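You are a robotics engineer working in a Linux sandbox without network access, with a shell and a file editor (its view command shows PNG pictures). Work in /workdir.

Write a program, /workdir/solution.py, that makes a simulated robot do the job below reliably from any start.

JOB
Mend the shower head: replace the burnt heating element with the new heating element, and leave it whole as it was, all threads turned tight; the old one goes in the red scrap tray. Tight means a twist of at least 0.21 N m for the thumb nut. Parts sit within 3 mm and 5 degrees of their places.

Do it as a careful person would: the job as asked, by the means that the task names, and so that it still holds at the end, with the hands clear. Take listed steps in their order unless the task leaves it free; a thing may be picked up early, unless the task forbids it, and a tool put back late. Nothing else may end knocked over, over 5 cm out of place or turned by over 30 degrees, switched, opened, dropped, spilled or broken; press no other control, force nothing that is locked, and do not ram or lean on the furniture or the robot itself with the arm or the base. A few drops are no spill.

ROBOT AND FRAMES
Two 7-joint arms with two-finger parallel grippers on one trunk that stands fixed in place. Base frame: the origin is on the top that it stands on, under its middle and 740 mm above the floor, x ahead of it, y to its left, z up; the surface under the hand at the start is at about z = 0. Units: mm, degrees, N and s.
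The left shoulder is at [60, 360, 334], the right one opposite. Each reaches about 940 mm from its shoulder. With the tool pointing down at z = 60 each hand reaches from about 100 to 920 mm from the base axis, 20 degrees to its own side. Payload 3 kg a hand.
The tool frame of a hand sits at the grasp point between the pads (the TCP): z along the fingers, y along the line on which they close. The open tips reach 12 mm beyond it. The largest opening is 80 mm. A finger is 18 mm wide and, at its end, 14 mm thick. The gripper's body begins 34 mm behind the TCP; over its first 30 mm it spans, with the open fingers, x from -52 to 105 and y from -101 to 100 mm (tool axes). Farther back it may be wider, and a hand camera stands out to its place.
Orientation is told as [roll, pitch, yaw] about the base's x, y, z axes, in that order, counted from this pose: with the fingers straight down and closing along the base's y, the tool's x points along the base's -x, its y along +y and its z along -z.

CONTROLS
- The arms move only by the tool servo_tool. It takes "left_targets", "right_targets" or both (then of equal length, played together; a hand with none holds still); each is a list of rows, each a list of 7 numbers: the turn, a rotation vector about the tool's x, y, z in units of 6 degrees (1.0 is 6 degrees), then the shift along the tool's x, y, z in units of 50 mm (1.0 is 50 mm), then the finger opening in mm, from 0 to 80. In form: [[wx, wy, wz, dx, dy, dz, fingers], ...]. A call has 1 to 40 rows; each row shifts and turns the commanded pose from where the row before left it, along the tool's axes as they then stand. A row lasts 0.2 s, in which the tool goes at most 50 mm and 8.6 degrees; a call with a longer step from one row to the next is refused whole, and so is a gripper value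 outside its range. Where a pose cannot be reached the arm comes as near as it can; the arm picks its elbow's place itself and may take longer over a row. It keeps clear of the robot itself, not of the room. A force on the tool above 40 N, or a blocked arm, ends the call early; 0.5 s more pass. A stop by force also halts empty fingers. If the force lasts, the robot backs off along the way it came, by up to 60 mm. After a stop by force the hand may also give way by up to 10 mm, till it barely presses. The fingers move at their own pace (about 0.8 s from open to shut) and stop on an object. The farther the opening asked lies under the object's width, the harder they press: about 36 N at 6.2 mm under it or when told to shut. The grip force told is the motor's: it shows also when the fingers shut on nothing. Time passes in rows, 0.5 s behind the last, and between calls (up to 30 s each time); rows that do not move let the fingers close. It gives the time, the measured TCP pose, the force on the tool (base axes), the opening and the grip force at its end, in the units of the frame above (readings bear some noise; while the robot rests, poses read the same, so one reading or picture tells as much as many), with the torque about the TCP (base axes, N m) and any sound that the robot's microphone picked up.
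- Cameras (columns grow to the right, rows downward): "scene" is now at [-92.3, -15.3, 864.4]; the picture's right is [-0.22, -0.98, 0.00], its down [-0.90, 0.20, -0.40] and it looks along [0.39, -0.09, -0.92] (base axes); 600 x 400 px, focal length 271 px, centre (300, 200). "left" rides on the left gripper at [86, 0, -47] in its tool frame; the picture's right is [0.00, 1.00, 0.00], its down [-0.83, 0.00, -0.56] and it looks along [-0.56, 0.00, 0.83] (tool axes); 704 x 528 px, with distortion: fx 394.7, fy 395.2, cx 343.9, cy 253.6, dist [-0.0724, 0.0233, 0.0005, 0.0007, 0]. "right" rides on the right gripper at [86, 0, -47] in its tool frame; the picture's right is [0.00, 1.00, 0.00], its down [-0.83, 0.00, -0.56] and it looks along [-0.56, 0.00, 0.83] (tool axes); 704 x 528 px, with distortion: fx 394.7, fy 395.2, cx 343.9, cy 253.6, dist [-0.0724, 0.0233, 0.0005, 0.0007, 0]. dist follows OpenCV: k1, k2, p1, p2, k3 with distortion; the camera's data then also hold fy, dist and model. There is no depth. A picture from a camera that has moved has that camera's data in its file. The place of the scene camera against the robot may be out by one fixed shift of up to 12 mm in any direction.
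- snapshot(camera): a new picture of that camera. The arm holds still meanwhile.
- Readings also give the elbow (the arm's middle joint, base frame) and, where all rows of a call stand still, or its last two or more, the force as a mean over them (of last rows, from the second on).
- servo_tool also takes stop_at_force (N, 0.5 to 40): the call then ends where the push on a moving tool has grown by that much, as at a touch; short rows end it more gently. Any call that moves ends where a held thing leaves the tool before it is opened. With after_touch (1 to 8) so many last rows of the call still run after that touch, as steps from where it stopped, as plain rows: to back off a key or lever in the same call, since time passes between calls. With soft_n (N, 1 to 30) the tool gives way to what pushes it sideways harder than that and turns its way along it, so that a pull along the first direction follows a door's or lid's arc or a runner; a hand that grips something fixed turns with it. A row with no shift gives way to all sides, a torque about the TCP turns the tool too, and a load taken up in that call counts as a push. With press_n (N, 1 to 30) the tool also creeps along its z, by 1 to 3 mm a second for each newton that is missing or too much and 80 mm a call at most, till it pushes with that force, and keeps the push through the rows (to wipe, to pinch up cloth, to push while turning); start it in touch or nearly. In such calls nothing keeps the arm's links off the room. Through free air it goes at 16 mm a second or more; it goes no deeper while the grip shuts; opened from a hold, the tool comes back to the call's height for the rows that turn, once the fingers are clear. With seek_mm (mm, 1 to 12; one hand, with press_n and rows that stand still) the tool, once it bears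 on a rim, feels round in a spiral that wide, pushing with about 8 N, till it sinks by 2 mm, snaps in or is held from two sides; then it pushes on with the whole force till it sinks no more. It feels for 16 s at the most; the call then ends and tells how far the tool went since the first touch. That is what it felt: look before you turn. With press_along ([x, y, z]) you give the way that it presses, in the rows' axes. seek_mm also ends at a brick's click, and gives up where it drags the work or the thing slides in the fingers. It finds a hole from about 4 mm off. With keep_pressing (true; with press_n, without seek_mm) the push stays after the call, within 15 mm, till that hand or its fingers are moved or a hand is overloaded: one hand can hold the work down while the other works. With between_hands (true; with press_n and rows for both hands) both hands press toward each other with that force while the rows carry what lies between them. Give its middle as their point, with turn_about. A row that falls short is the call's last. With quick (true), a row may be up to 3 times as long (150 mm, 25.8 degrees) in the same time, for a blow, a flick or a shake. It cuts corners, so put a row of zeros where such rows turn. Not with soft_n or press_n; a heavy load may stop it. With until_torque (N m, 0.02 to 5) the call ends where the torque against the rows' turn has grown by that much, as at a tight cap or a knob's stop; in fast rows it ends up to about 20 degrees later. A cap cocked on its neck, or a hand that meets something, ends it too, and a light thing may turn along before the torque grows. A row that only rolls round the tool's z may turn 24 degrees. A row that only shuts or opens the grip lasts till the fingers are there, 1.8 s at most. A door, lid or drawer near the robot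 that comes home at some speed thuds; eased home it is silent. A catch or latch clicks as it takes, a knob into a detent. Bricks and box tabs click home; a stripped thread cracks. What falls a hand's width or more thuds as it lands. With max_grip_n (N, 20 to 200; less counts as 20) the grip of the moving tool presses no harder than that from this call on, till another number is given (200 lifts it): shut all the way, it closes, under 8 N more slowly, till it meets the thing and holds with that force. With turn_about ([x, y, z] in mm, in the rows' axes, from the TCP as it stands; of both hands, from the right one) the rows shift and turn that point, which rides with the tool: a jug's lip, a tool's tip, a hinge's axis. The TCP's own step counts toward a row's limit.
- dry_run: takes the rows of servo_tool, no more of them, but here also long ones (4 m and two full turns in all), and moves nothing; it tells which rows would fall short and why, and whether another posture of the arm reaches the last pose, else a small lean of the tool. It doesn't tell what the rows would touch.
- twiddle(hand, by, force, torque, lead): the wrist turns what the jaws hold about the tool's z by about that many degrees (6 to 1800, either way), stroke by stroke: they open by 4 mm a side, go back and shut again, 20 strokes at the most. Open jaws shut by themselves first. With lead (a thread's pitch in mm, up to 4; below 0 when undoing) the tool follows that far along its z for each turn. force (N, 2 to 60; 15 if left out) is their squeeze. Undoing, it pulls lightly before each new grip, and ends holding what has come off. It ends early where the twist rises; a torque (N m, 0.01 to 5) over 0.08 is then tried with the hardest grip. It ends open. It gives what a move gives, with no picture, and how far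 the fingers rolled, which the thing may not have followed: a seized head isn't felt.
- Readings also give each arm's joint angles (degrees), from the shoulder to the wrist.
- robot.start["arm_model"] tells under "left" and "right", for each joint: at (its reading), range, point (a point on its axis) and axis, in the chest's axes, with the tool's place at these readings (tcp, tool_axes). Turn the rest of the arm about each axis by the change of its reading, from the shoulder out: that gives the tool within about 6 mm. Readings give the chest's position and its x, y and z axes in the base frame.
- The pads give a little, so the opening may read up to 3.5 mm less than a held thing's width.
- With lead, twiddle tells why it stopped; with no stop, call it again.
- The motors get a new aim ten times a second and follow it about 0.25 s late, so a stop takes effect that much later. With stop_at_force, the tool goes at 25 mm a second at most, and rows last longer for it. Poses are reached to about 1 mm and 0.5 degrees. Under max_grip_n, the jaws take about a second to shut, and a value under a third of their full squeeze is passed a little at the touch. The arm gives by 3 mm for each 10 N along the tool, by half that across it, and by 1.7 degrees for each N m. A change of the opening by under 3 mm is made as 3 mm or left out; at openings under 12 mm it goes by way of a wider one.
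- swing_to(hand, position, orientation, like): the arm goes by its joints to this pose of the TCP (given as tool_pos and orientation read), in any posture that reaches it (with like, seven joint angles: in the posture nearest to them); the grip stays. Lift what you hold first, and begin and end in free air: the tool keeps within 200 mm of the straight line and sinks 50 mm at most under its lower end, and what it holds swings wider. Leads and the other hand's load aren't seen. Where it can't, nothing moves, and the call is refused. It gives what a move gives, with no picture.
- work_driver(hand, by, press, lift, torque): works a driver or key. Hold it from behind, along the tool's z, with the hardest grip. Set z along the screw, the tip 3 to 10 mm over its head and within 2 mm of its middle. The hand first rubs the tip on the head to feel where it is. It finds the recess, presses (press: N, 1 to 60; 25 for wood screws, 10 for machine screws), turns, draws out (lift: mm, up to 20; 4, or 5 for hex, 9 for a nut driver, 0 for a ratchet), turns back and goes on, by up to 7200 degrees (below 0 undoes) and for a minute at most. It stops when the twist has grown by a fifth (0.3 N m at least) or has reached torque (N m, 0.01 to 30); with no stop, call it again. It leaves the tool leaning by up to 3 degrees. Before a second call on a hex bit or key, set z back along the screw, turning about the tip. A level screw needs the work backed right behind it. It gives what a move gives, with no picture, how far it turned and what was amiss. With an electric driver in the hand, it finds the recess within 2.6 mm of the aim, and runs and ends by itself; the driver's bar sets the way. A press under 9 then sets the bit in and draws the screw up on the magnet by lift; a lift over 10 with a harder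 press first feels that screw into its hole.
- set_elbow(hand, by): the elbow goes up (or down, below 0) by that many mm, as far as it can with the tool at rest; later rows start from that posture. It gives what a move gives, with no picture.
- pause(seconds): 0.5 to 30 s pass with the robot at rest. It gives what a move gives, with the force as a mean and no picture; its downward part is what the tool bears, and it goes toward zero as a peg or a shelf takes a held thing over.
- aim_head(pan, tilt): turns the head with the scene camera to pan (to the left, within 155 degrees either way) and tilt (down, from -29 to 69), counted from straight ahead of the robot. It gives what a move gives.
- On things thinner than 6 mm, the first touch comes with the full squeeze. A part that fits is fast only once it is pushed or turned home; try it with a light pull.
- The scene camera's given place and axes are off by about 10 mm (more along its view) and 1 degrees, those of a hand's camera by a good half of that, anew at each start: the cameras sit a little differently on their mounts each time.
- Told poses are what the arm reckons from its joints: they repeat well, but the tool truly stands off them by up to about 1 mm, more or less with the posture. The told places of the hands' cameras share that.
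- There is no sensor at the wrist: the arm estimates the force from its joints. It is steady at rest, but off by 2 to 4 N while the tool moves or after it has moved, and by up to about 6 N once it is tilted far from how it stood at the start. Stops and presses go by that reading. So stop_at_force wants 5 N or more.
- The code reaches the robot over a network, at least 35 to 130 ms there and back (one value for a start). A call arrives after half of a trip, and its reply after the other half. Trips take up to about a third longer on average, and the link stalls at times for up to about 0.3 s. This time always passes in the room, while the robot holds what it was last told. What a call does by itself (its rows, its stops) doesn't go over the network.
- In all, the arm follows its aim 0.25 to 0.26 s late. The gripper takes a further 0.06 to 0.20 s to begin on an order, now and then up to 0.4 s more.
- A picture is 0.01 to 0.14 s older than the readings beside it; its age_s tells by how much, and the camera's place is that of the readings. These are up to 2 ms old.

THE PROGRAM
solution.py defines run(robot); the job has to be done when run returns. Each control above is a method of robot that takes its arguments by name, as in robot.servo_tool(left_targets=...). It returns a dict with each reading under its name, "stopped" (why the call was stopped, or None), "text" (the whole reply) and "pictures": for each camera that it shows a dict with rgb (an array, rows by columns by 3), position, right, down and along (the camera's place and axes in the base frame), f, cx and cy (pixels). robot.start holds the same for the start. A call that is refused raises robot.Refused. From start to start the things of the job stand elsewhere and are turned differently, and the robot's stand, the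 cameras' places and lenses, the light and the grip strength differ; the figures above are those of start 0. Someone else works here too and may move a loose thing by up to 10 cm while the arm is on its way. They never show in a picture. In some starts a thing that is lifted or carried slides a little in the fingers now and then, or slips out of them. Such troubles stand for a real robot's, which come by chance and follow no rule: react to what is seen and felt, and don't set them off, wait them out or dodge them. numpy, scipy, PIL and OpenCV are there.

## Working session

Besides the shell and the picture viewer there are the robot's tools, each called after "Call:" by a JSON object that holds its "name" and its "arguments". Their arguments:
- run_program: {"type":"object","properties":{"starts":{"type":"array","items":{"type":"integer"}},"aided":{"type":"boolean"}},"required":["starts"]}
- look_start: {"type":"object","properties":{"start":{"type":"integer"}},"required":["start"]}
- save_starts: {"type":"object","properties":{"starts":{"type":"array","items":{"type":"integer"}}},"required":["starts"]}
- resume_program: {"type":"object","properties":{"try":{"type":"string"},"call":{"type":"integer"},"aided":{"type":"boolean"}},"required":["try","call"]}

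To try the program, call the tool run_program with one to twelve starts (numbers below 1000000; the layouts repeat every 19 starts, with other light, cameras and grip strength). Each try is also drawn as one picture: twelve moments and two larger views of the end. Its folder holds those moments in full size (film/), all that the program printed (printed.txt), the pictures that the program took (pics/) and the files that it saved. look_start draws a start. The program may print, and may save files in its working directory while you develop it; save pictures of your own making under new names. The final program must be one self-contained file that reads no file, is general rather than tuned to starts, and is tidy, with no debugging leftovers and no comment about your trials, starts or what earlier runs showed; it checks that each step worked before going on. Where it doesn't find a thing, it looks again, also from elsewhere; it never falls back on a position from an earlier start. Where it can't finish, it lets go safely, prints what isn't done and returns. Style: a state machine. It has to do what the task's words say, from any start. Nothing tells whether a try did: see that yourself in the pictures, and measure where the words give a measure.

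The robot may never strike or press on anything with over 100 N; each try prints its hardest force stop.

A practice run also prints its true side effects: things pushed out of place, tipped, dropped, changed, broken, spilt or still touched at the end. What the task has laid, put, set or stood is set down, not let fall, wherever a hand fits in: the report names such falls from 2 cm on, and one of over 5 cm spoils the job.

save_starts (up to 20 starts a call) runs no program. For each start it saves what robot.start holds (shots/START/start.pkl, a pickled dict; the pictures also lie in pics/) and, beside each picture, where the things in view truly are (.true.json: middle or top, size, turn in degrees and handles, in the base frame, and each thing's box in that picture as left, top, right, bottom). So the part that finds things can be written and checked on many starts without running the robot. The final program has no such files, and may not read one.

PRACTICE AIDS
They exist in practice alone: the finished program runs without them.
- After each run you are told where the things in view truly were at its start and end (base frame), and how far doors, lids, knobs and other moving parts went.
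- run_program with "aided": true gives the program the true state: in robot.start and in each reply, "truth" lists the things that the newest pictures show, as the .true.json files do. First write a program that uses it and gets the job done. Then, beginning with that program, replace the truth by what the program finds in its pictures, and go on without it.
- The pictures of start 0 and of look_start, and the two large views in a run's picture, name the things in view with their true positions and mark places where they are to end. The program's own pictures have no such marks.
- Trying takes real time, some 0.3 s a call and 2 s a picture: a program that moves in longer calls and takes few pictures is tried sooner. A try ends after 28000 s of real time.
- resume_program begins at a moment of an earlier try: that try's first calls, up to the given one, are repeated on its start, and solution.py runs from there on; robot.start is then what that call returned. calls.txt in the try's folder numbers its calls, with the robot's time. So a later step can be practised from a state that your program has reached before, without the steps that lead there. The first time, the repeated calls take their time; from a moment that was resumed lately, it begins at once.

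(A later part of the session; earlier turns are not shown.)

View /workdir/view/a.png

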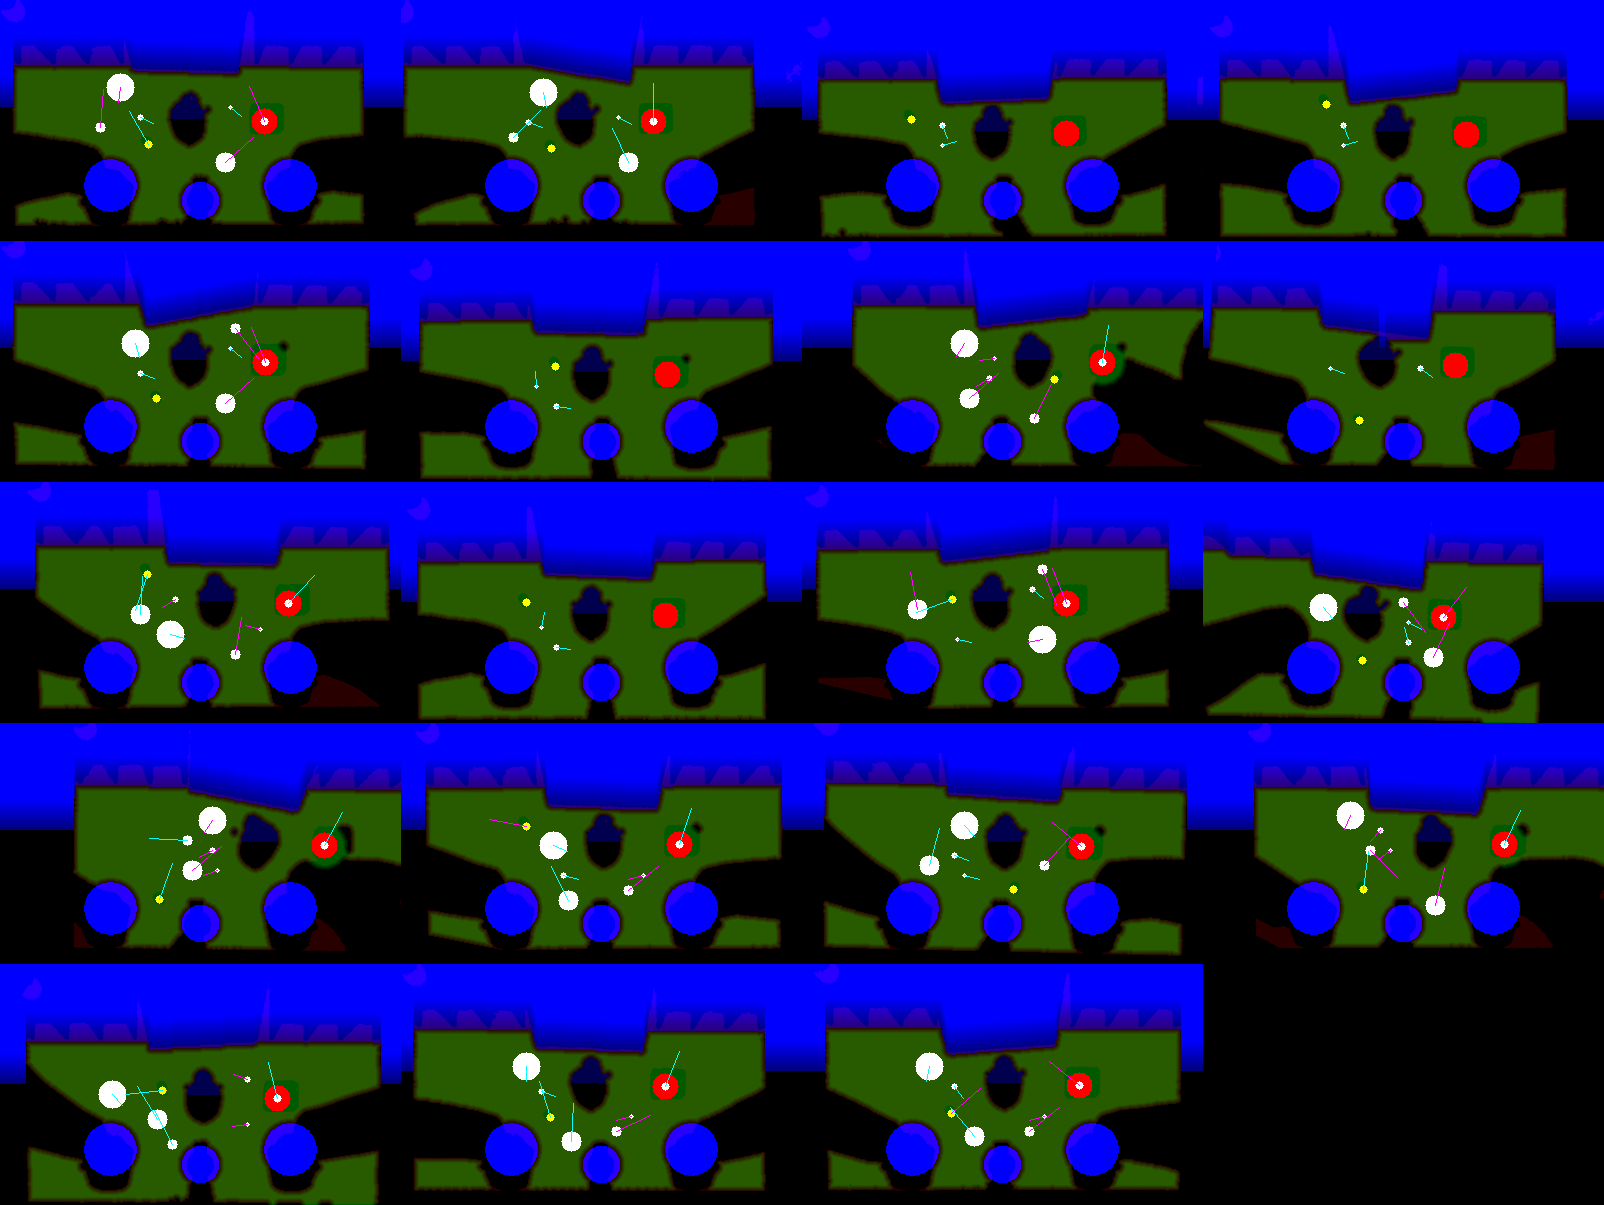

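```bash
cd /workdir; wc -l src/* dev/*; cat src/a_parts.py src/b_sight.py
```

```text
    96 src/a_parts.py
   274 src/b_sight.py
    80 src/c_room.py
   170 src/d_arm.py
   120 src/e_plan.py
    72 dev/base.py
    45 dev/cal0.py
    33 dev/cal1.py
   532 dev/dots.pk
    23 dev/e1.py
    36 dev/e10.py
    22 dev/e11.py
    41 dev/e12.py
    27 dev/e13.py
    41 dev/e14.py
    19 dev/e15.py
    16 dev/e16.py
    23 dev/e17.py
    14 dev/e18.py
    20 dev/e19.py
    27 dev/e2.py
    22 dev/e3.py
    10 dev/e4.py
    36 dev/e5.py
    35 dev/e6.py
    38 dev/e7.py
    14 dev/e8.py
    47 dev/e9.py
    33 dev/kin.py
    24 dev/lib.py
    23 dev/m.py
    13 dev/t1.py
    20 dev/t2.py
    19 dev/t3.py
    19 dev/t4.py
    32 dev/t5.py
    20 dev/unwrap.py
  2136 total
"""Mend the shower head: take it apart, swap the heating element, build it up again."""
import math
from dataclasses import dataclass
from enum import Enum, auto
from functools import cached_property

import cv2
import numpy as np
from scipy.optimize import least_squares
from scipy.spatial.transform import Rotation

UP = np.array([0.0, 0.0, 1.0])


# --------------------------------------------------------------------------- the parts

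@dataclass(frozen=True)
class Part:
    """A turned part. Heights count from its foot."""
    name: str
    colour: str      # of its top
    profile: tuple   # outline as (radius, height) corners, from the foot up
    bore: float      # radius of the hole in its top
    seat: float      # height of its foot above the bench when it sits in the head
    hold: float      # height of the grasp point
    width: float     # width at the grasp point
    tilt: float      # the hand's tilt at the head: a part deep on the rod needs the palm out of the way

    @property
    def radius(self):
        return max(radius for radius, _ in self.profile)

    @property
    def height(self):
        return self.profile[-1][1]


SLANT = 47.0
SPOOL = ((17.5, 0), (17.5, 42))
TUBE = ((23.5, 0), (23.5, 44), (21.5, 47))
CAP = Part('end cap', 'blue', ((10, 0), (10, 14.3), (5, 17.5)), 0, 166, 14, 20, 0)
NUT = Part('thumb nut', 'brass', ((15.6, 0), (15.6, 11.8)), 4.8, 152, 13.7, 31, 0)
SPRAY = Part('spray head', 'pale', ((56, 0), (56, 44), (51, 50.5), (14, 50.5), (14, 64)), 5, 88, 64.2, 28, 0)
FILTER = Part('filter screen', 'blue', ((40, 0), (40, 3), (12, 3), (12, 16)), 5.2, 118, 19.3, 24, SLANT)
RING = Part('seal ring', 'red', ((19, 0), (19, 9)), 4.5, 109, 16.5, 38, SLANT)
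CHAMBER = Part('heating chamber', 'grey', TUBE, 5, 62, 37, 47, SLANT)
CORE = Part('heating chamber with seal ring', 'red', TUBE + ((19, 47), (19, 56)), 4.5, 62, 37, 47, SLANT)
BURNT = Part('burnt heating element', 'dark', SPOOL, 4.7, 62, 37, 35, SLANT)
ELEMENT = Part('new heating element', 'pale', SPOOL, 4.7, 62, 36, 35, SLANT)

ROD_TOP = 178.0
BOWL_RADIUS, BOWL_RIM = 56.0, 88.0
PIPE_TOP, PIPE_REACH = 78.0, 170.0                  # the pipe and its flange, from the head's axis
THREAD_PITCH, THREAD_START = 1.25, 160.0            # the nut's foot meets the thread at that height
TIGHT = 0.21                                        # N m
TRAY_SIZE, TRAY_RIM, TRAY_FLOOR = (100.0, 120.0), 28.0, 4.0
NOZZLE_RADII = np.array([22.0, 29.0, 36.0, 43.0])   # circles of nozzles on the spray head
NOZZLE_LEVEL = 50.5                                 # their height above its foot


def turn(vector):
    """The rotation matrix of a rotation vector in degrees."""
    return Rotation.from_rotvec(vector, degrees=True).as_matrix()


def unit(vector):
    return vector / np.maximum(np.linalg.norm(vector, axis=-1, keepdims=True), 1e-9)


@dataclass
class Pose:
    """A place and its axes (as columns). A part's place is the middle of its foot."""
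    at: np.ndarray
    axes: np.ndarray

    def __call__(self, points):
        return self.at + np.asarray(points) @ self.axes.T

    def __matmul__(self, other):
        return Pose(self(other.at), self.axes @ other.axes)

    def inverse(self):
        return Pose(-self.at @ self.axes, self.axes.T)

    def shifted(self, by):
        return Pose(self.at + by, self.axes)

    @property
    def lean(self):
        """Degrees between its z axis and the vertical."""
        return math.degrees(math.acos(np.clip(self.axes[2, 2], -1, 1)))


def upright(x, y, z=0.0):
    return Pose(np.array([x, y, z], float), np.eye(3))


# --------------------------------------------------------------------------- seeing

class View:
    """One picture with its camera; `mount` corrects the told camera pose (degrees, mm)."""

    def __init__(self, picture, mount=np.zeros(6)):
        self.rgb = np.asarray(picture['rgb'])
        axes = np.array([picture['right'], picture['down'], picture['along']], float).T
        self.told = Pose(np.array(picture['position'], float), Rotation.from_matrix(axes).as_matrix())
        self.focal = np.array([picture['f'], picture.get('fy', picture['f'])], float)
        self.centre = np.array([picture['cx'], picture['cy']], float)
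        self.bend = np.array(picture.get('dist', np.zeros(5)), float)
        self.lab = cv2.GaussianBlur(cv2.cvtColor(self.rgb.astype(np.float32) / 255, cv2.COLOR_RGB2Lab), (0, 0), 0.8)
        self.remount(mount)

    def remount(self, mount):
        self.camera = self.told @ Pose(mount[3:], turn(mount[:3]))

    def pixels(self, points):
        """Where points show in the picture; far outside it for points out of sight."""
        local = self.camera.inverse()(points)
        flat = local[..., :2] / np.maximum(local[..., 2:], 1.0)
        x, y = flat[..., 0], flat[..., 1]
        square = x * x + y * y
        k1, k2, p1, p2, k3 = self.bend
        radial = 1 + square * (k1 + square * (k2 + square * k3))
        bent = np.stack([x * radial + 2 * p1 * x * y + p2 * (square + 2 * x * x),
                         y * radial + 2 * p2 * x * y + p1 * (square + 2 * y * y)], -1)
        return np.where((square < 3)[..., None], bent * self.focal + self.centre, -1e4)

    def sights(self, pixels):
        """The lines of sight through pixels, in the camera's axes."""
        lens = np.array([[self.focal[0], 0, self.centre[0]], [0, self.focal[1], self.centre[1]], [0, 0, 1]])
        flat = cv2.undistortPoints(np.asarray(pixels, float).reshape(-1, 1, 2), lens, self.bend).reshape(-1, 2)
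        return np.column_stack([flat, np.ones(len(flat))])

    def inside(self, pixels):
        return np.all((pixels > 2) & (pixels < np.array(self.rgb.shape[1::-1]) - 3), axis=-1)

    @staticmethod
    def sample(image, pixels):
        """The image at a two-dimensional array of pixels."""
        return cv2.remap(image, pixels.astype(np.float32), None, cv2.INTER_LINEAR, borderMode=cv2.BORDER_REPLICATE)

    def contrast(self, pixels, normals):
        """How much the colour changes across edges that lie at these pixels."""
        step = self.sample(self.lab, pixels + normals) - self.sample(self.lab, pixels - normals)
        return np.linalg.norm(step, axis=-1)

    def pixel_size(self, point):
        return np.linalg.norm(point - self.camera.at) / self.focal[0]

    @cached_property
    def colours(self):
        """A mask for each colour, judged against the mat so that light and colour cast drop out."""
        log = np.log(cv2.GaussianBlur(self.rgb.astype(np.float32), (0, 0), 0.7) + 8)
        tint = np.dstack([log[..., 0] - log[..., 1], log[..., 2] - log[..., 1], log[..., 1]])
        bench = self.pixels(level_grid(np.array([225.0, 0, 0]), 225, 600, 8)).reshape(-1, 2)
        bench = bench[self.inside(bench)]
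        seen = self.sample(tint, bench[None])[0] if len(bench) > 100 else tint[::8, ::8].reshape(-1, 3)
        green = -seen[:, 0] - seen[:, 1]
        red, blue, light = np.moveaxis(tint - np.median(seen[green >= np.percentile(green, 55)], axis=0), -1, 0)
        plain = (red > 0.08) & (red < 0.6) & (red + blue > 0.17) & (blue - red < 0.3)
        masks = dict(mat=(red + blue < 0.15) & (red < 0.2) & (blue - red < 0.3) & (light > -1.2),
                     blue=blue - red > 0.45,
                     red=(red > 0.8) & (blue > -0.6),
                     brass=(blue < -0.5) & (red > 0.25) & (red < 0.8),
                     pale=plain & (light > 0.2),
                     grey=plain & (light < 0.4),
                     dark=plain & (light < -0.25))
        return {name: mask.astype(np.float32) for name, mask in masks.items()}

    def colour_at(self, colour, points):
        """For a two-dimensional array of points: 1 where they show that colour, else 0."""
        pixels = self.pixels(points)
        return self.sample(self.colours[colour], pixels) * self.inside(pixels)


def level_grid(middle, reach_x, reach_y, step):
    """A level grid of points round `middle`, indexed by x and then y."""
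    xs, ys = np.meshgrid(np.arange(-reach_x, reach_x + 1e-6, step), np.arange(-reach_y, reach_y + 1e-6, step),
                         indexing='ij')
    return middle + np.dstack([xs, ys, np.zeros_like(xs)])


def disc(radius):
    """A round mask with that radius in cells."""
    span = np.arange(-math.ceil(radius), math.ceil(radius) + 1)
    return (np.hypot(span[:, None], span) <= radius + 0.3).astype(np.uint8)


def on_plane(camera, sights, plane):
    """Where lines of sight meet the xy plane of a pose, in that pose's x and y."""
    eye = plane.inverse() @ camera
    ways = sights @ eye.axes.T
    return eye.at[:2] - ways[:, :2] * (eye.at[2] / ways[:, 2:])


def visible_edges(part, eye):
    """Points and directions of the edges of a part that show from `eye`, all in the part's frame."""
    around = np.linspace(0, 2 * np.pi, 40, endpoint=False)
    outward = np.column_stack([np.cos(around), np.sin(around), np.zeros(40)])
    points, ways = [], []
    for radius, height in part.profile + ((part.bore, part.height),) * (part.bore > 0):
        points.append(radius * outward + height * UP)
        ways.append(np.cross(UP, outward))
    distance, bearing = math.hypot(*eye[:2]), math.atan2(eye[1], eye[0])
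    for (radius, low), (radius_above, high) in zip(part.profile, part.profile[1:]):
        if radius == radius_above and radius < distance:
            heights = np.linspace(low, high, int((high - low) / 3) + 2)[1:-1, None]
            for angle in bearing + np.array([-1, 1]) * math.acos(radius / distance):
                points.append(radius * np.array([math.cos(angle), math.sin(angle), 0]) + heights * UP)
                ways.append(np.tile(UP, (len(heights), 1)))
    points, ways = np.vstack(points), np.vstack(ways)
    radii, heights = np.array(part.profile, float).T
    path = points[:, None] + unit(eye - points)[:, None] * np.geomspace(1.5, 80, 14)[:, None]
    body = np.interp(path[..., 2], heights + 1e-3 * np.arange(len(heights)), radii, left=0, right=0)
    shows = ~np.any(np.hypot(path[..., 0], path[..., 1]) < body - 0.25, axis=1)
    return points[shows], ways[shows]


def nudged(part, pose, change):
    """The pose shifted by change[:3] and turned about the part's middle by change[3:]."""
    middle = pose(part.height / 2 * UP)
    rotation = turn(change[3:])
    return Pose(middle + change[:3] + rotation @ (pose.at - middle), rotation @ pose.axes)


def drawn_edges(view, part, pose):
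    """The part's edge points that lie in the picture, with their pixels and normals there."""
    points, ways = visible_edges(part, pose.inverse()(view.camera.at))
    pixels = view.pixels(pose(points))
    along = unit(view.pixels(pose(points + 0.3 * ways)) - pixels)
    keep = view.inside(pixels)
    return points[keep], pixels[keep], along[keep, ::-1] * [1, -1]


def slide_to_edges(view, part, pose, reach, rise=0.0):
    """The pose shifted, by up to `reach` sideways and `rise` up or down, to where its edges meet most contrast."""
    points, _, normals = drawn_edges(view, part, pose)
    if len(points) < 20:
        return pose
    pixel = view.pixel_size(pose.at)
    step = max(0.7, 1.5 * pixel, reach / 12)
    level = level_grid(np.zeros(3), step * (reach // step), step * (reach // step), step).reshape(-1, 3)
    shifts = np.vstack([level + height * UP for height in np.arange(-rise, rise + 0.1, 2.0)])
    contrast = view.contrast(view.pixels(pose(points) + shifts[:, None]), 0.8 * step / pixel * normals)
    return pose.shifted(shifts[np.argmax(np.mean(contrast / (contrast + 8), axis=1))])


def fit_edges(view, part, pose, spread):
    """Fit the pose to the picture's edges, as far as `spread` (mm, degrees) lets each of its six
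    coordinates move. Returns the pose and the share of the part's edges that were found."""
    spread = np.maximum(np.asarray(spread, float), 1e-3)
    change, share = np.zeros(6), 0.0
    for window in np.round(np.geomspace(max(4, 1.5 / view.pixel_size(pose.at)), 2, 6)):
        points, pixels, normals = drawn_edges(view, part, nudged(part, pose, change))
        if len(points) < 20:
            return pose, 0.0
        offsets = np.arange(-window, window + 0.1, 0.25)
        contrast = view.contrast(pixels[:, None] + offsets[:, None] * normals[:, None], normals[:, None])
        best = contrast.argmax(axis=1)
        miss = offsets[best]
        found = (contrast.max(axis=1) > 3) & (np.abs(miss) < window)
        share = np.mean(found & (np.abs(miss) < 1.3))
        slopes = np.column_stack([
            np.sum((view.pixels(nudged(part, pose, change + 0.1 * way)(points)) - pixels) * normals, axis=1) / 0.1
            for way in np.eye(6)])
        step = np.zeros(6)
        for _ in range(4):
            weight = 0.1 * found / (1 + ((miss - slopes @ step) / (window / 3)) ** 2) ** 2
            step = np.linalg.solve(slopes.T @ (weight[:, None] * slopes) + np.diag(spread ** -2),
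                                   slopes.T @ (weight * miss) - change / spread ** 2)
        change += step
    return nudged(part, pose, change), share


def colour_spots(view, colour, radius, around, reach):
    """Points at the level of `around` where a round patch of that colour and size shows, the best first."""
    cell = 2.0
    grid = level_grid(around, reach + radius + 10, reach + radius + 10, cell)
    shows = view.colour_at(colour, grid)
    inner, outer = (cv2.filter2D(shows, -1, disc(r / cell).astype(np.float32)) for r in (radius, radius + 9))
    area, ring_area = disc(radius / cell).sum(), disc((radius + 9) / cell).sum() - disc(radius / cell).sum()
    score = inner / area - (outer - inner) / ring_area
    peaks = (score >= cv2.dilate(score, disc(radius / cell))) & (score > 0.25)
    spots = []
    for spot in grid[peaks][np.argsort(-score[peaks])]:
        if np.linalg.norm(spot - around) <= reach and all(np.linalg.norm(spot - s) > radius for s in spots):
            spots.append(spot)
    return spots[:4]


def find_standing(view, part, around, reach):
    """The part standing upright at the level of `around`: its pose and the share of its edges found."""
    radius, top = max((corner for corner in part.profile if corner[1] > 0), key=lambda corner: corner)
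    if part is CORE:
        radius, top = part.profile[-1]
    best = None, 0.0
    for spot in colour_spots(view, part.colour, radius, around + top * UP, reach):
        pose = slide_to_edges(view, part, upright(*(spot - top * UP)), 10)
        best = max(best, fit_edges(view, part, pose, (3, 3, 0, 0, 0, 0)), key=lambda found: found[1])
    return best


def find_tray(view, around, reach):
    """The pose of the scrap tray, from the red patch of its size, or None."""
    cell = 2.0
    grid = level_grid(around * [1, 1, 0] + TRAY_RIM * UP, reach + 100, reach + 100, cell)
    red = cv2.morphologyEx((view.colour_at('red', grid) > 0.5).astype(np.uint8), cv2.MORPH_OPEN, disc(2))
    best, least = None, 24.0
    for outline in cv2.findContours(red, cv2.RETR_EXTERNAL, cv2.CHAIN_APPROX_SIMPLE)[0]:
        corners = cv2.boxPoints(cv2.minAreaRect(grid[outline[:, 0, 1], outline[:, 0, 0], :2].astype(np.float32)))
        short, long = sorted(np.diff(corners[:3].astype(float), axis=0), key=np.linalg.norm)
        misfit = np.abs(np.linalg.norm([short, long], axis=1) - TRAY_SIZE).max()
        if misfit < least:
            best = Pose(np.append(corners.mean(axis=0), 0), turn(math.degrees(math.atan2(*short[::-1])) * UP))
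            least = misfit
    return best


def nozzle_misses(camera, sights, spray):
    """How far the nozzles seen lie off their circles on a spray head at that pose."""
    radii = np.linalg.norm(on_plane(camera, sights, spray @ upright(0, 0, NOZZLE_LEVEL)), axis=1)
    return radii - NOZZLE_RADII[np.abs(radii[:, None] - NOZZLE_RADII).argmin(axis=1)]


def find_nozzles(view, guess, reach):
    """The spray head's pose from its nozzles, near `guess`, and the lines of sight to them; or None."""
    grey = view.rgb.astype(np.float32).mean(axis=2)
    ground = cv2.morphologyEx(grey, cv2.MORPH_CLOSE, np.ones((13, 13), np.uint8))
    _, _, sizes, middles = cv2.connectedComponentsWithStats(((grey < 0.72 * ground) & (ground > 50)).astype(np.uint8))
    middles = middles[(sizes[:, 4] >= 2) & (sizes[:, 2:4].max(axis=1) < 14)]
    if len(middles) < 40:
        return None
    sights = view.sights(middles)
    shifts = level_grid(np.zeros(3), reach, reach, 1.5).reshape(-1, 3)
    scores = []
    for rise in np.arange(-12, 12.1, 3):
        flat = on_plane(view.camera, sights, guess @ upright(0, 0, NOZZLE_LEVEL + rise))
        flat = flat[np.linalg.norm(flat, axis=1) < 45 + 1.5 * reach]
        radii = np.linalg.norm(flat - shifts[:, None, :2], axis=2)
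        hits = np.exp(-np.abs(radii[..., None] - NOZZLE_RADII).min(axis=2) ** 2).sum(axis=1)
        scores.append((hits.max(), *(shifts[hits.argmax()] + rise * UP)))
    pose = guess @ upright(*max(scores)[1:])
    for scale in (0.8, 0.25):
        near = sights[np.abs(nozzle_misses(view.camera, sights, pose)) < 3 * scale]
        if len(near) < 40:
            return None
        fit = least_squares(lambda change: np.append(nozzle_misses(view.camera, near, nudged(SPRAY, pose, change)),
                                                     change / 100), np.zeros(6), loss='cauchy', f_scale=scale)
        pose = nudged(SPRAY, pose, fit.x)
    near = sights[np.abs(nozzle_misses(view.camera, sights, pose)) < 0.35]
    return (pose, near) if len(near) >= 40 else None


def calibrate(sightings):
    """A hand camera's mounting error and the head's axis, from (view, spray head pose, lines of sight) of
    the seated spray head."""
    in_camera = [view.camera.inverse() @ pose for view, pose, _ in sightings]

    def misses(unknown):
        mount = Pose(unknown[3:6], turn(unknown[:3]))
        out = [unknown[:3] / 0.6, unknown[3:6] / 7]
        for (view, _, _), seen in zip(sightings, in_camera):
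            spray = view.told @ mount @ seen
            out += [(spray(NOZZLE_LEVEL * UP) - [*unknown[6:], SPRAY.seat + NOZZLE_LEVEL]) / 0.4,
                    np.degrees(spray.axes[:2, 2]) / 0.15]
        return np.concatenate(out)

    fit = least_squares(misses, np.append(np.zeros(6), sightings[0][1].at[:2]))
    return fit.x[:6], np.append(fit.x[6:], 0)
```

```bash
cd /workdir; cat src/c_room.py src/d_arm.py src/e_plan.py
```

```text
# --------------------------------------------------------------------------- room for the hand

def box_points(*spans):
    """Points on the faces of a box with these spans along x, y and z."""
    ticks = [np.linspace(low, high, math.ceil((high - low) / 20) + 1) for low, high in spans]
    points = np.stack(np.meshgrid(*ticks), -1).reshape(-1, 3)
    return points[np.any((points == np.min(spans, axis=1)) | (points == np.max(spans, axis=1)), axis=1)]


RIM = np.array([(math.cos(a), math.sin(a), 0) for a in np.linspace(0, 2 * np.pi, 12, endpoint=False)])
WRIST = np.array([0.0, 0.0, -207.0])   # where the last two joints meet, in the tool's frame
GRIPPER = np.vstack([box_points((-22, 22), (-102, 102), (-126, -34)),   # body
                     box_points((-52, -30), (-20, 20), (-85, -45)),     # box on its back
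                     box_points((70, 105), (-22, 22), (-80, -38)),      # camera
                     *(55 * RIM - depth * UP for depth in (130, 160, 190, 220, 250, 275))])
WRIST_BULGE = np.vstack([65 * RIM - 25 * UP, 35 * RIM - 62 * UP])


def hand_points(at, axes, opening, shoulder):
    """Points on the hand and wrist, for arrays of tool places and axes."""
    finger = np.vstack([box_points((-9, 9), (opening / 2, opening / 2 + 14), (-8, 12)),
                        box_points((-9, 9), (opening / 2 + 8, opening / 2 + 26), (-34, -20))])
    rigid = at[:, None] + np.vstack([GRIPPER, finger, finger * [1, -1, 1]]) @ axes.transpose(0, 2, 1)
    wrist, along = at + axes @ WRIST, axes[:, :, 2]
    forearm = (0.8 * shoulder + 0.2 * wrist) * [1, 1, 0] + 640 * UP - wrist
    bulge = wrist + 88 * unit(forearm - along * np.sum(forearm * along, axis=1, keepdims=True))
    return np.concatenate([rigid, bulge[:, None] + WRIST_BULGE], axis=1)


class Bench:
    """How high things stand on the bench, on a grid, and where its mat lies bare."""
    CELL = 4.0
    GRID = level_grid(np.array([320.0, 0, 0]), 480, 800, CELL)

    def __init__(self, view, head, loose, shoulders):
        """From a scene picture; `loose` lists (place, radius) of the things that will be tracked apart."""
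        bare = view.colour_at('mat', self.GRID) > 0.5
        for at, radius in loose:
            bare |= self.distance(at) < radius + 25
        bare = cv2.morphologyEx(bare.astype(np.uint8), cv2.MORPH_CLOSE, disc(1))
        _, patch, sizes, _ = cv2.connectedComponentsWithStats(cv2.morphologyEx(bare, cv2.MORPH_OPEN, disc(2)))
        bare = (patch > 0) & (sizes[patch, 4] > 1500)
        # The furniture begins where the mat ends; gaps between its legs do not count.
        ahead = self.GRID[..., 0]
        front = np.maximum(np.max(ahead * bare, axis=0), head[0] + 110).astype(np.float32)
        depth = ahead - cv2.morphologyEx(front[None], cv2.MORPH_OPEN, np.ones((1, 41), np.uint8)) + 8
        self.furniture = np.where(depth > 0, np.minimum(120 + 1.1 * depth, 275), 0).astype(np.float32)
        pipe = ~bare & (self.distance(head) < PIPE_REACH) & (ahead > head[0] + BOWL_RADIUS)
        self.furniture = np.maximum(self.furniture, np.float32(PIPE_TOP) * pipe)
        self.furniture[self.distance(np.zeros(3)) < 75] = 900
        for shoulder in shoulders:
            self.furniture[self.distance(shoulder) < 105] = 400
        free = bare & (self.furniture == 0)
        self.elbow_room = self.CELL * cv2.distanceTransform(free.astype(np.uint8), cv2.DIST_L2, 5)

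    def distance(self, point):
        return np.linalg.norm(self.GRID[..., :2] - point[:2], axis=2)

    def read(self, values, points):
        cells = np.round((points[..., :2] - self.GRID[0, 0, :2]) / self.CELL).astype(int)
        return values[np.clip(cells[..., 0], 0, values.shape[0] - 1), np.clip(cells[..., 1], 0, values.shape[1] - 1)]

    def skyline(self, posts, tray):
        """The least height for the hand, with a narrow and with a wide margin, among the furniture,
        the tray and posts given as (place, radius, top)."""
        heights = self.furniture.copy()
        for at, radius, top in posts:
            heights = np.maximum(heights, np.float32(top) * (self.distance(at) < radius + 1))
        if tray is not None:
            over = np.all(np.abs(tray.inverse()(self.GRID)[..., :2]) < np.array(TRAY_SIZE) / 2, axis=2)
            heights = np.maximum(heights, np.float32(TRAY_RIM) * over)
        return [cv2.dilate(heights + np.float32(above) * (heights > 0), disc(beside / self.CELL))
                for beside, above in ((8, 3), (26, 12))]

    def crowding(self, skyline, points):
        """For each set of hand points: 0 with room to spare, 1 in a narrow place, infinite where it touches."""
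        narrow, wide = (np.any(points[..., 2] < self.read(heights, points) + 0.5, axis=-1) for heights in skyline)
        return np.where(narrow, np.inf, wide)


# --------------------------------------------------------------------------- the arms

FINGERS_DOWN = np.diag([-1.0, 1.0, -1.0])
TRAVEL = 225.0   # an empty hand crosses the bench at this height
STROKE = 270.0   # degrees that the wrist rolls in one stroke on the nut


class Dropped(Exception):
    """The part has left the fingers."""


class Blocked(Exception):
    """A move met something or fell short."""


def tool_axes(angles):
    """The tool's axes for [roll, pitch, yaw], or for an array of them."""
    return Rotation.from_euler('xyz', angles, degrees=True).as_matrix() @ FINGERS_DOWN


def wrapped(angle):
    return (angle + 180) % 360 - 180


def at_height(pose, height):
    return Pose(np.append(pose.at[:2], height), pose.axes)


class Arm:
    """One arm with its gripper and its camera."""

    def __init__(self, robot, side):
        self.robot, self.side = robot, side
        model = robot.start['arm_model'][side]
        self.shoulder = np.array(robot.start['chest position']) + model['point'][1]
        self.reply = robot.start
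        self.aim = self.pose          # the commanded pose, from which rows count
        self.opening = 80.0
        self.holding = None           # the part in the fingers
        self.mount = np.zeros(6)      # its camera's mounting error
        self.head = None              # the head's axis as this arm sees it
        self.resting = False

    def reads(self, name):
        return np.array(self.reply[f'{self.side}_{name}'], float)

    @property
    def pose(self):
        return Pose(self.reads('tool_pos'), tool_axes(self.reads('orientation')))

    @property
    def gap(self):
        return float(self.reads('finger_gap'))

    def look(self):
        return View(self.robot.snapshot(camera=self.side)['pictures'][self.side], self.mount)

    def bearing(self, at):
        """The yaw of the line from the shoulder to a point."""
        return np.degrees(np.arctan2(at[..., 1] - self.shoulder[1], at[..., 0] - self.shoulder[0]))

    def stance(self, at, tilt=0.0, swivel=0.0):
        """The tool at a point, tilted with the fingers back toward the shoulder, and swivelled from there."""
        return Pose(np.array(at, float), tool_axes([0, tilt, self.bearing(at) + swivel]))

    def polar(self, pose):
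        """A pose as distance and bearing from the shoulder, height, roll, tilt and swivel."""
        roll, tilt, yaw = Rotation.from_matrix(pose.axes @ FINGERS_DOWN).as_euler('xyz', degrees=True)
        bearing = self.bearing(pose.at)
        return np.array([math.dist(pose.at[:2], self.shoulder[:2]), bearing, pose.at[2], roll, tilt,
                         wrapped(yaw - bearing)])

    def between(self, start, end, shares):
        """Poses on the way between two; the way bends round the shoulder, which keeps it in reach."""
        first = self.polar(start)
        way = first + np.outer(shares, self.polar(end) - first)
        distance, bearing, height, roll, tilt, swivel = way.T
        places = np.column_stack([self.shoulder[0] + distance * np.cos(np.radians(bearing)),
                                  self.shoulder[1] + distance * np.sin(np.radians(bearing)), height])
        return [Pose(*pose) for pose in zip(places, tool_axes(np.column_stack([roll, tilt, bearing + swivel])))]

    def rows(self, poses, start=None):
        steps = [before.inverse() @ after for before, after in zip([start or self.aim, *poses], poses)]
        return [[*map(float, Rotation.from_matrix(step.axes).as_rotvec(degrees=True) / 6), *map(float, step.at / 50),
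                 self.opening] for step in steps]

    def route(self, stops, pace):
        """Poses through the stops, at most `pace` mm and 8 degrees apart, easing in and out of each."""
        poses = []
        for start, end in zip([self.aim, *stops], stops):
            fine = np.array(self.rows(self.between(start, end, np.linspace(0.1, 1, 10)), start))
            count = 10 * max(np.linalg.norm(fine[:, :3], axis=1).max() * 6 / 8,
                             np.linalg.norm(fine[:, 3:6], axis=1).max() * 50 / pace)
            weights = np.array([0.3, 0.7, *[1.0] * max(0, math.ceil(count - 2)), 0.7, 0.3] if count > 0.3 else [1.0])
            poses += self.between(start, end, np.cumsum(weights) / weights.sum())
        return poses

    def can_reach(self, stops):
        poses = [pose for start, end in zip([self.aim, *stops], stops)
                 for pose in self.between(start, end, [1 / 4, 2 / 4, 3 / 4, 1])]
        try:
            return 'every row is in reach' in self.robot.dry_run(**{f'{self.side}_targets': self.rows(poses)})['text']
        except self.robot.Refused:
            return False

    def send(self, rows, **options):
        """Play rows; True if they all ran. A stop that was not asked for is raised."""
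        self.resting = False
        for first in range(0, len(rows), 40):
            batch = rows[first:first + 40]
            self.reply = self.robot.servo_tool(**{f'{self.side}_targets': batch}, **options)
            for row in np.array(batch, float):
                self.aim = self.aim @ Pose(50 * row[3:6], turn(6 * row[:3]))
            short = 'out of reach' in self.reply['text']
            if self.reply['stopped'] or short or 'press_n' in options:
                self.aim = self.pose
            if self.holding and self.gap < self.holding.width - 7:
                self.holding = None
                raise Dropped()
            if short or (self.reply['stopped'] and not options):
                raise Blocked(self.reply['stopped'] or 'a pose is out of reach')
            if self.reply['stopped']:
                return False
        return True

    def go(self, *stops, pace=45.0):
        """Move through free air."""
        self.send(self.rows(self.route(stops, pace)))
        drift = self.aim.inverse() @ self.pose   # rows are counted from the aim, so keep it true
        self.aim = self.aim @ Pose(0.3 * drift.at, turn(0.3 * Rotation.from_matrix(drift.axes).as_rotvec(degrees=True)))

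    def feel(self, goal, force=7.0):
        """Move slowly, and more so over the last 8 mm; True if nothing was touched on the way."""
        length = max(np.linalg.norm(goal.at - self.aim.at), 1e-3)
        left = [0.0]
        while left[-1] < length:
            left.append(left[-1] + (2 if left[-1] < 8 else 5))
        shares = 1 - np.array(left[-2::-1]) / length
        return self.send(self.rows(self.between(self.aim, goal, shares)), stop_at_force=force)

    def seek(self, width):
        """Press down and feel round for the hole."""
        self.send([[0, 0, 0, 0, 0, 0, self.opening]] * 3, press_n=8, seek_mm=width,
                  press_along=[float(x) for x in -UP @ self.aim.axes])

    def roll(self, angle, sink=0.0, step=24.0, **options):
        """Roll about the tool's z while sinking along it; True if nothing ended the roll early."""
        count = math.ceil(abs(angle) / step)
        return self.send([[0, 0, angle / count / 6, 0, 0, sink / count / 50, self.opening]] * count, **options)

    def grip(self, part, force=200):
        """Shut the fingers; True if they hold something as wide as the part."""
        self.opening = 0.0
        self.send(self.rows([self.aim]), max_grip_n=force)
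        self.holding = part if -4 < self.gap - part.width < 2.5 else None
        return self.holding is not None

    def open(self, opening):
        self.holding, self.opening = None, float(opening)
        self.send(self.rows([self.aim]))

    def rest(self):
        """Up and out to its own side, clear of the bench and of the other arm."""
        if not self.resting:
            self.opening = 80.0
            aside = self.stance(self.shoulder * [1, 1, 0] + [370, math.copysign(110, self.shoulder[1]), 400])
            self.go(at_height(self.aim, max(self.aim.at[2], 340)), aside)
            self.resting = True


# --------------------------------------------------------------------------- what is where, and how to move it

class Goal(Enum):
    BENCH = auto()
    TRAY = auto()
    ROD = auto()


@dataclass
class Move:
    """One part's way from where it is to a goal. `grasp` and `release` are the tool's poses."""
    part: Part
    goal: Goal
    arm: Arm
    grasp: Pose
    release: Pose
    cost: float


def opening_for(part):
    return part.width + 17


class World:
    """The things of the job, as last seen."""

    def __init__(self, bench, head, tray, element):
        self.bench, self.head, self.tray = bench, head, tray
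        self.stack = [BURNT, CORE, FILTER, SPRAY, NUT, CAP]      # on the rod, from the bottom up
        self.mended = [ELEMENT, CORE, FILTER, SPRAY, NUT, CAP]
        self.loose = {ELEMENT: element}                          # the poses of the parts off the rod

    def in_tray(self, pose):
        return np.all(np.abs(self.tray.inverse()(pose.at)[:2]) < np.array(TRAY_SIZE) / 2 - 10) and pose.at[2] < TRAY_RIM

    def next_task(self):
        """The part to move next and its goal, or None when the job is done."""
        if self.stack != self.mended[:len(self.stack)]:
            return self.stack[-1], Goal.TRAY if self.stack[-1] is BURNT else Goal.BENCH
        if not self.in_tray(self.loose[BURNT]):
            return BURNT, Goal.TRAY
        if len(self.stack) < len(self.mended):
            return self.mended[len(self.stack)], Goal.ROD
        return None

    def posts(self, but):
        """The loose parts as (place, radius, top)."""
        return [(pose.at, part.radius, pose.at[2] + part.height) for part, pose in self.loose.items() if part is not but]

    def skyline(self, part, goal):
        """What the hand must keep clear of while it has this part at that place."""
        posts = self.posts(but=part)
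        if goal is not Goal.ROD:
            posts += [(self.head, BOWL_RADIUS, BOWL_RIM), (self.head, 5, ROD_TOP)]
            posts += [(self.head, p.radius, p.seat + p.height) for p in self.stack if p is not part]
        return self.bench.skyline(posts, None if goal is Goal.TRAY else self.tray)

    def stances(self, arm, part, feet, place, tilt):
        """(cost, tool pose) for holding the part upright at any of these feet, the cheapest first."""
        swivels = np.arange(-120.0, 121, 15)
        at = np.repeat(feet + part.hold * UP, len(swivels), axis=0)
        swivels = np.tile(swivels, len(feet))
        axes = tool_axes(np.column_stack([0 * swivels, tilt + 0 * swivels, arm.bearing(at) + swivels]))
        stretch = np.linalg.norm((at + axes @ WRIST - arm.shoulder)[:, :2], axis=1)
        near = np.linalg.norm((at - arm.shoulder)[:, :2], axis=1) < 200
        cost = 0.6 * np.abs(swivels) + 3 * np.maximum(np.abs(stretch - 540) - 150, 0)
        keep = (stretch > 345) & (stretch < 760) & ~near
        at, axes, cost = at[keep], axes[keep], cost[keep]
        points = hand_points(at, axes, opening_for(part), arm.shoulder)
        cost = cost + 150 * self.bench.crowding(self.skyline(part, place), points)
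        return [(cost[i], Pose(at[i], axes[i])) for i in np.argsort(cost) if cost[i] < np.inf]

    def parking_places(self, arms, part):
        """Bare places on the mat where the part is in the way of nothing that is still to be done."""
        feet = level_grid(self.head, 360, 360, 20).reshape(-1, 3)
        keep = self.bench.read(self.bench.elbow_room, feet) > part.radius + 30
        keep &= feet[:, 0] > 60
        for at, radius in [(self.head, 130), (self.tray.at, 75), *(post[:2] for post in self.posts(but=part))]:
            keep &= np.linalg.norm((feet - at)[:, :2], axis=1) > radius + part.radius + (10 if at is self.head else 45)
        feet = feet[keep]
        waiting = [(BURNT, self.tray.at + TRAY_FLOOR * UP, Goal.TRAY)] if BURNT in self.stack[:-1] else []
        waiting += [(ELEMENT, self.loose[ELEMENT].at, Goal.BENCH)] if ELEMENT in self.loose and part is not ELEMENT else []
        for other, foot, place in waiting:
            ways = [(cost, arm, tool) for arm in arms for cost, tool in self.stances(arm, other, foot[None], place, SLANT)]
            if ways:
                _, arm, tool = min(ways, key=lambda way: way[0])
                points = hand_points(tool.at[None], tool.axes[None], opening_for(other), arm.shoulder)[0]
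                low = points[points[:, 2] < part.height + 15, :2]
                feet = feet[np.all(np.linalg.norm(feet[:, None, :2] - low, axis=2) > part.radius + 35, axis=1)]
        return feet

    def moves(self, arms, part, goal):
        """Ways to bring the part to its goal, the cheapest first."""
        on_rod = part in self.stack
        foot = self.head + part.seat * UP if on_rod else self.loose[part].at
        if goal is Goal.BENCH:
            feet = self.parking_places(arms, part)
        else:
            feet = (self.head + part.seat * UP if goal is Goal.ROD else self.tray.at + TRAY_FLOOR * UP)[None]
        moves = []
        for arm in arms:
            grasps = self.stances(arm, part, foot[None], Goal.ROD if on_rod else Goal.BENCH, part.tilt)
            releases = sorted(((cost + math.dist(tool.at[:2], foot[:2]), tool)
                               for cost, tool in self.stances(arm, part, feet, goal, part.tilt)), key=lambda way: way[0])
            moves += [Move(part, goal, arm, grasp, release, first + second + 80 * arm.resting)
                      for first, grasp in distinct(grasps) for second, release in distinct(releases)]
        return sorted(moves, key=lambda move: move.cost)


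def distinct(stances):
    """The first three stances that differ plainly from each other."""
    chosen = []
    for cost, tool in stances:
        if all(np.linalg.norm(tool(150 * RIM[0]) - other(150 * RIM[0])) > 55 for _, other in chosen):
            chosen.append((cost, tool))
        if len(chosen) == 3:
            break
    return chosen
```

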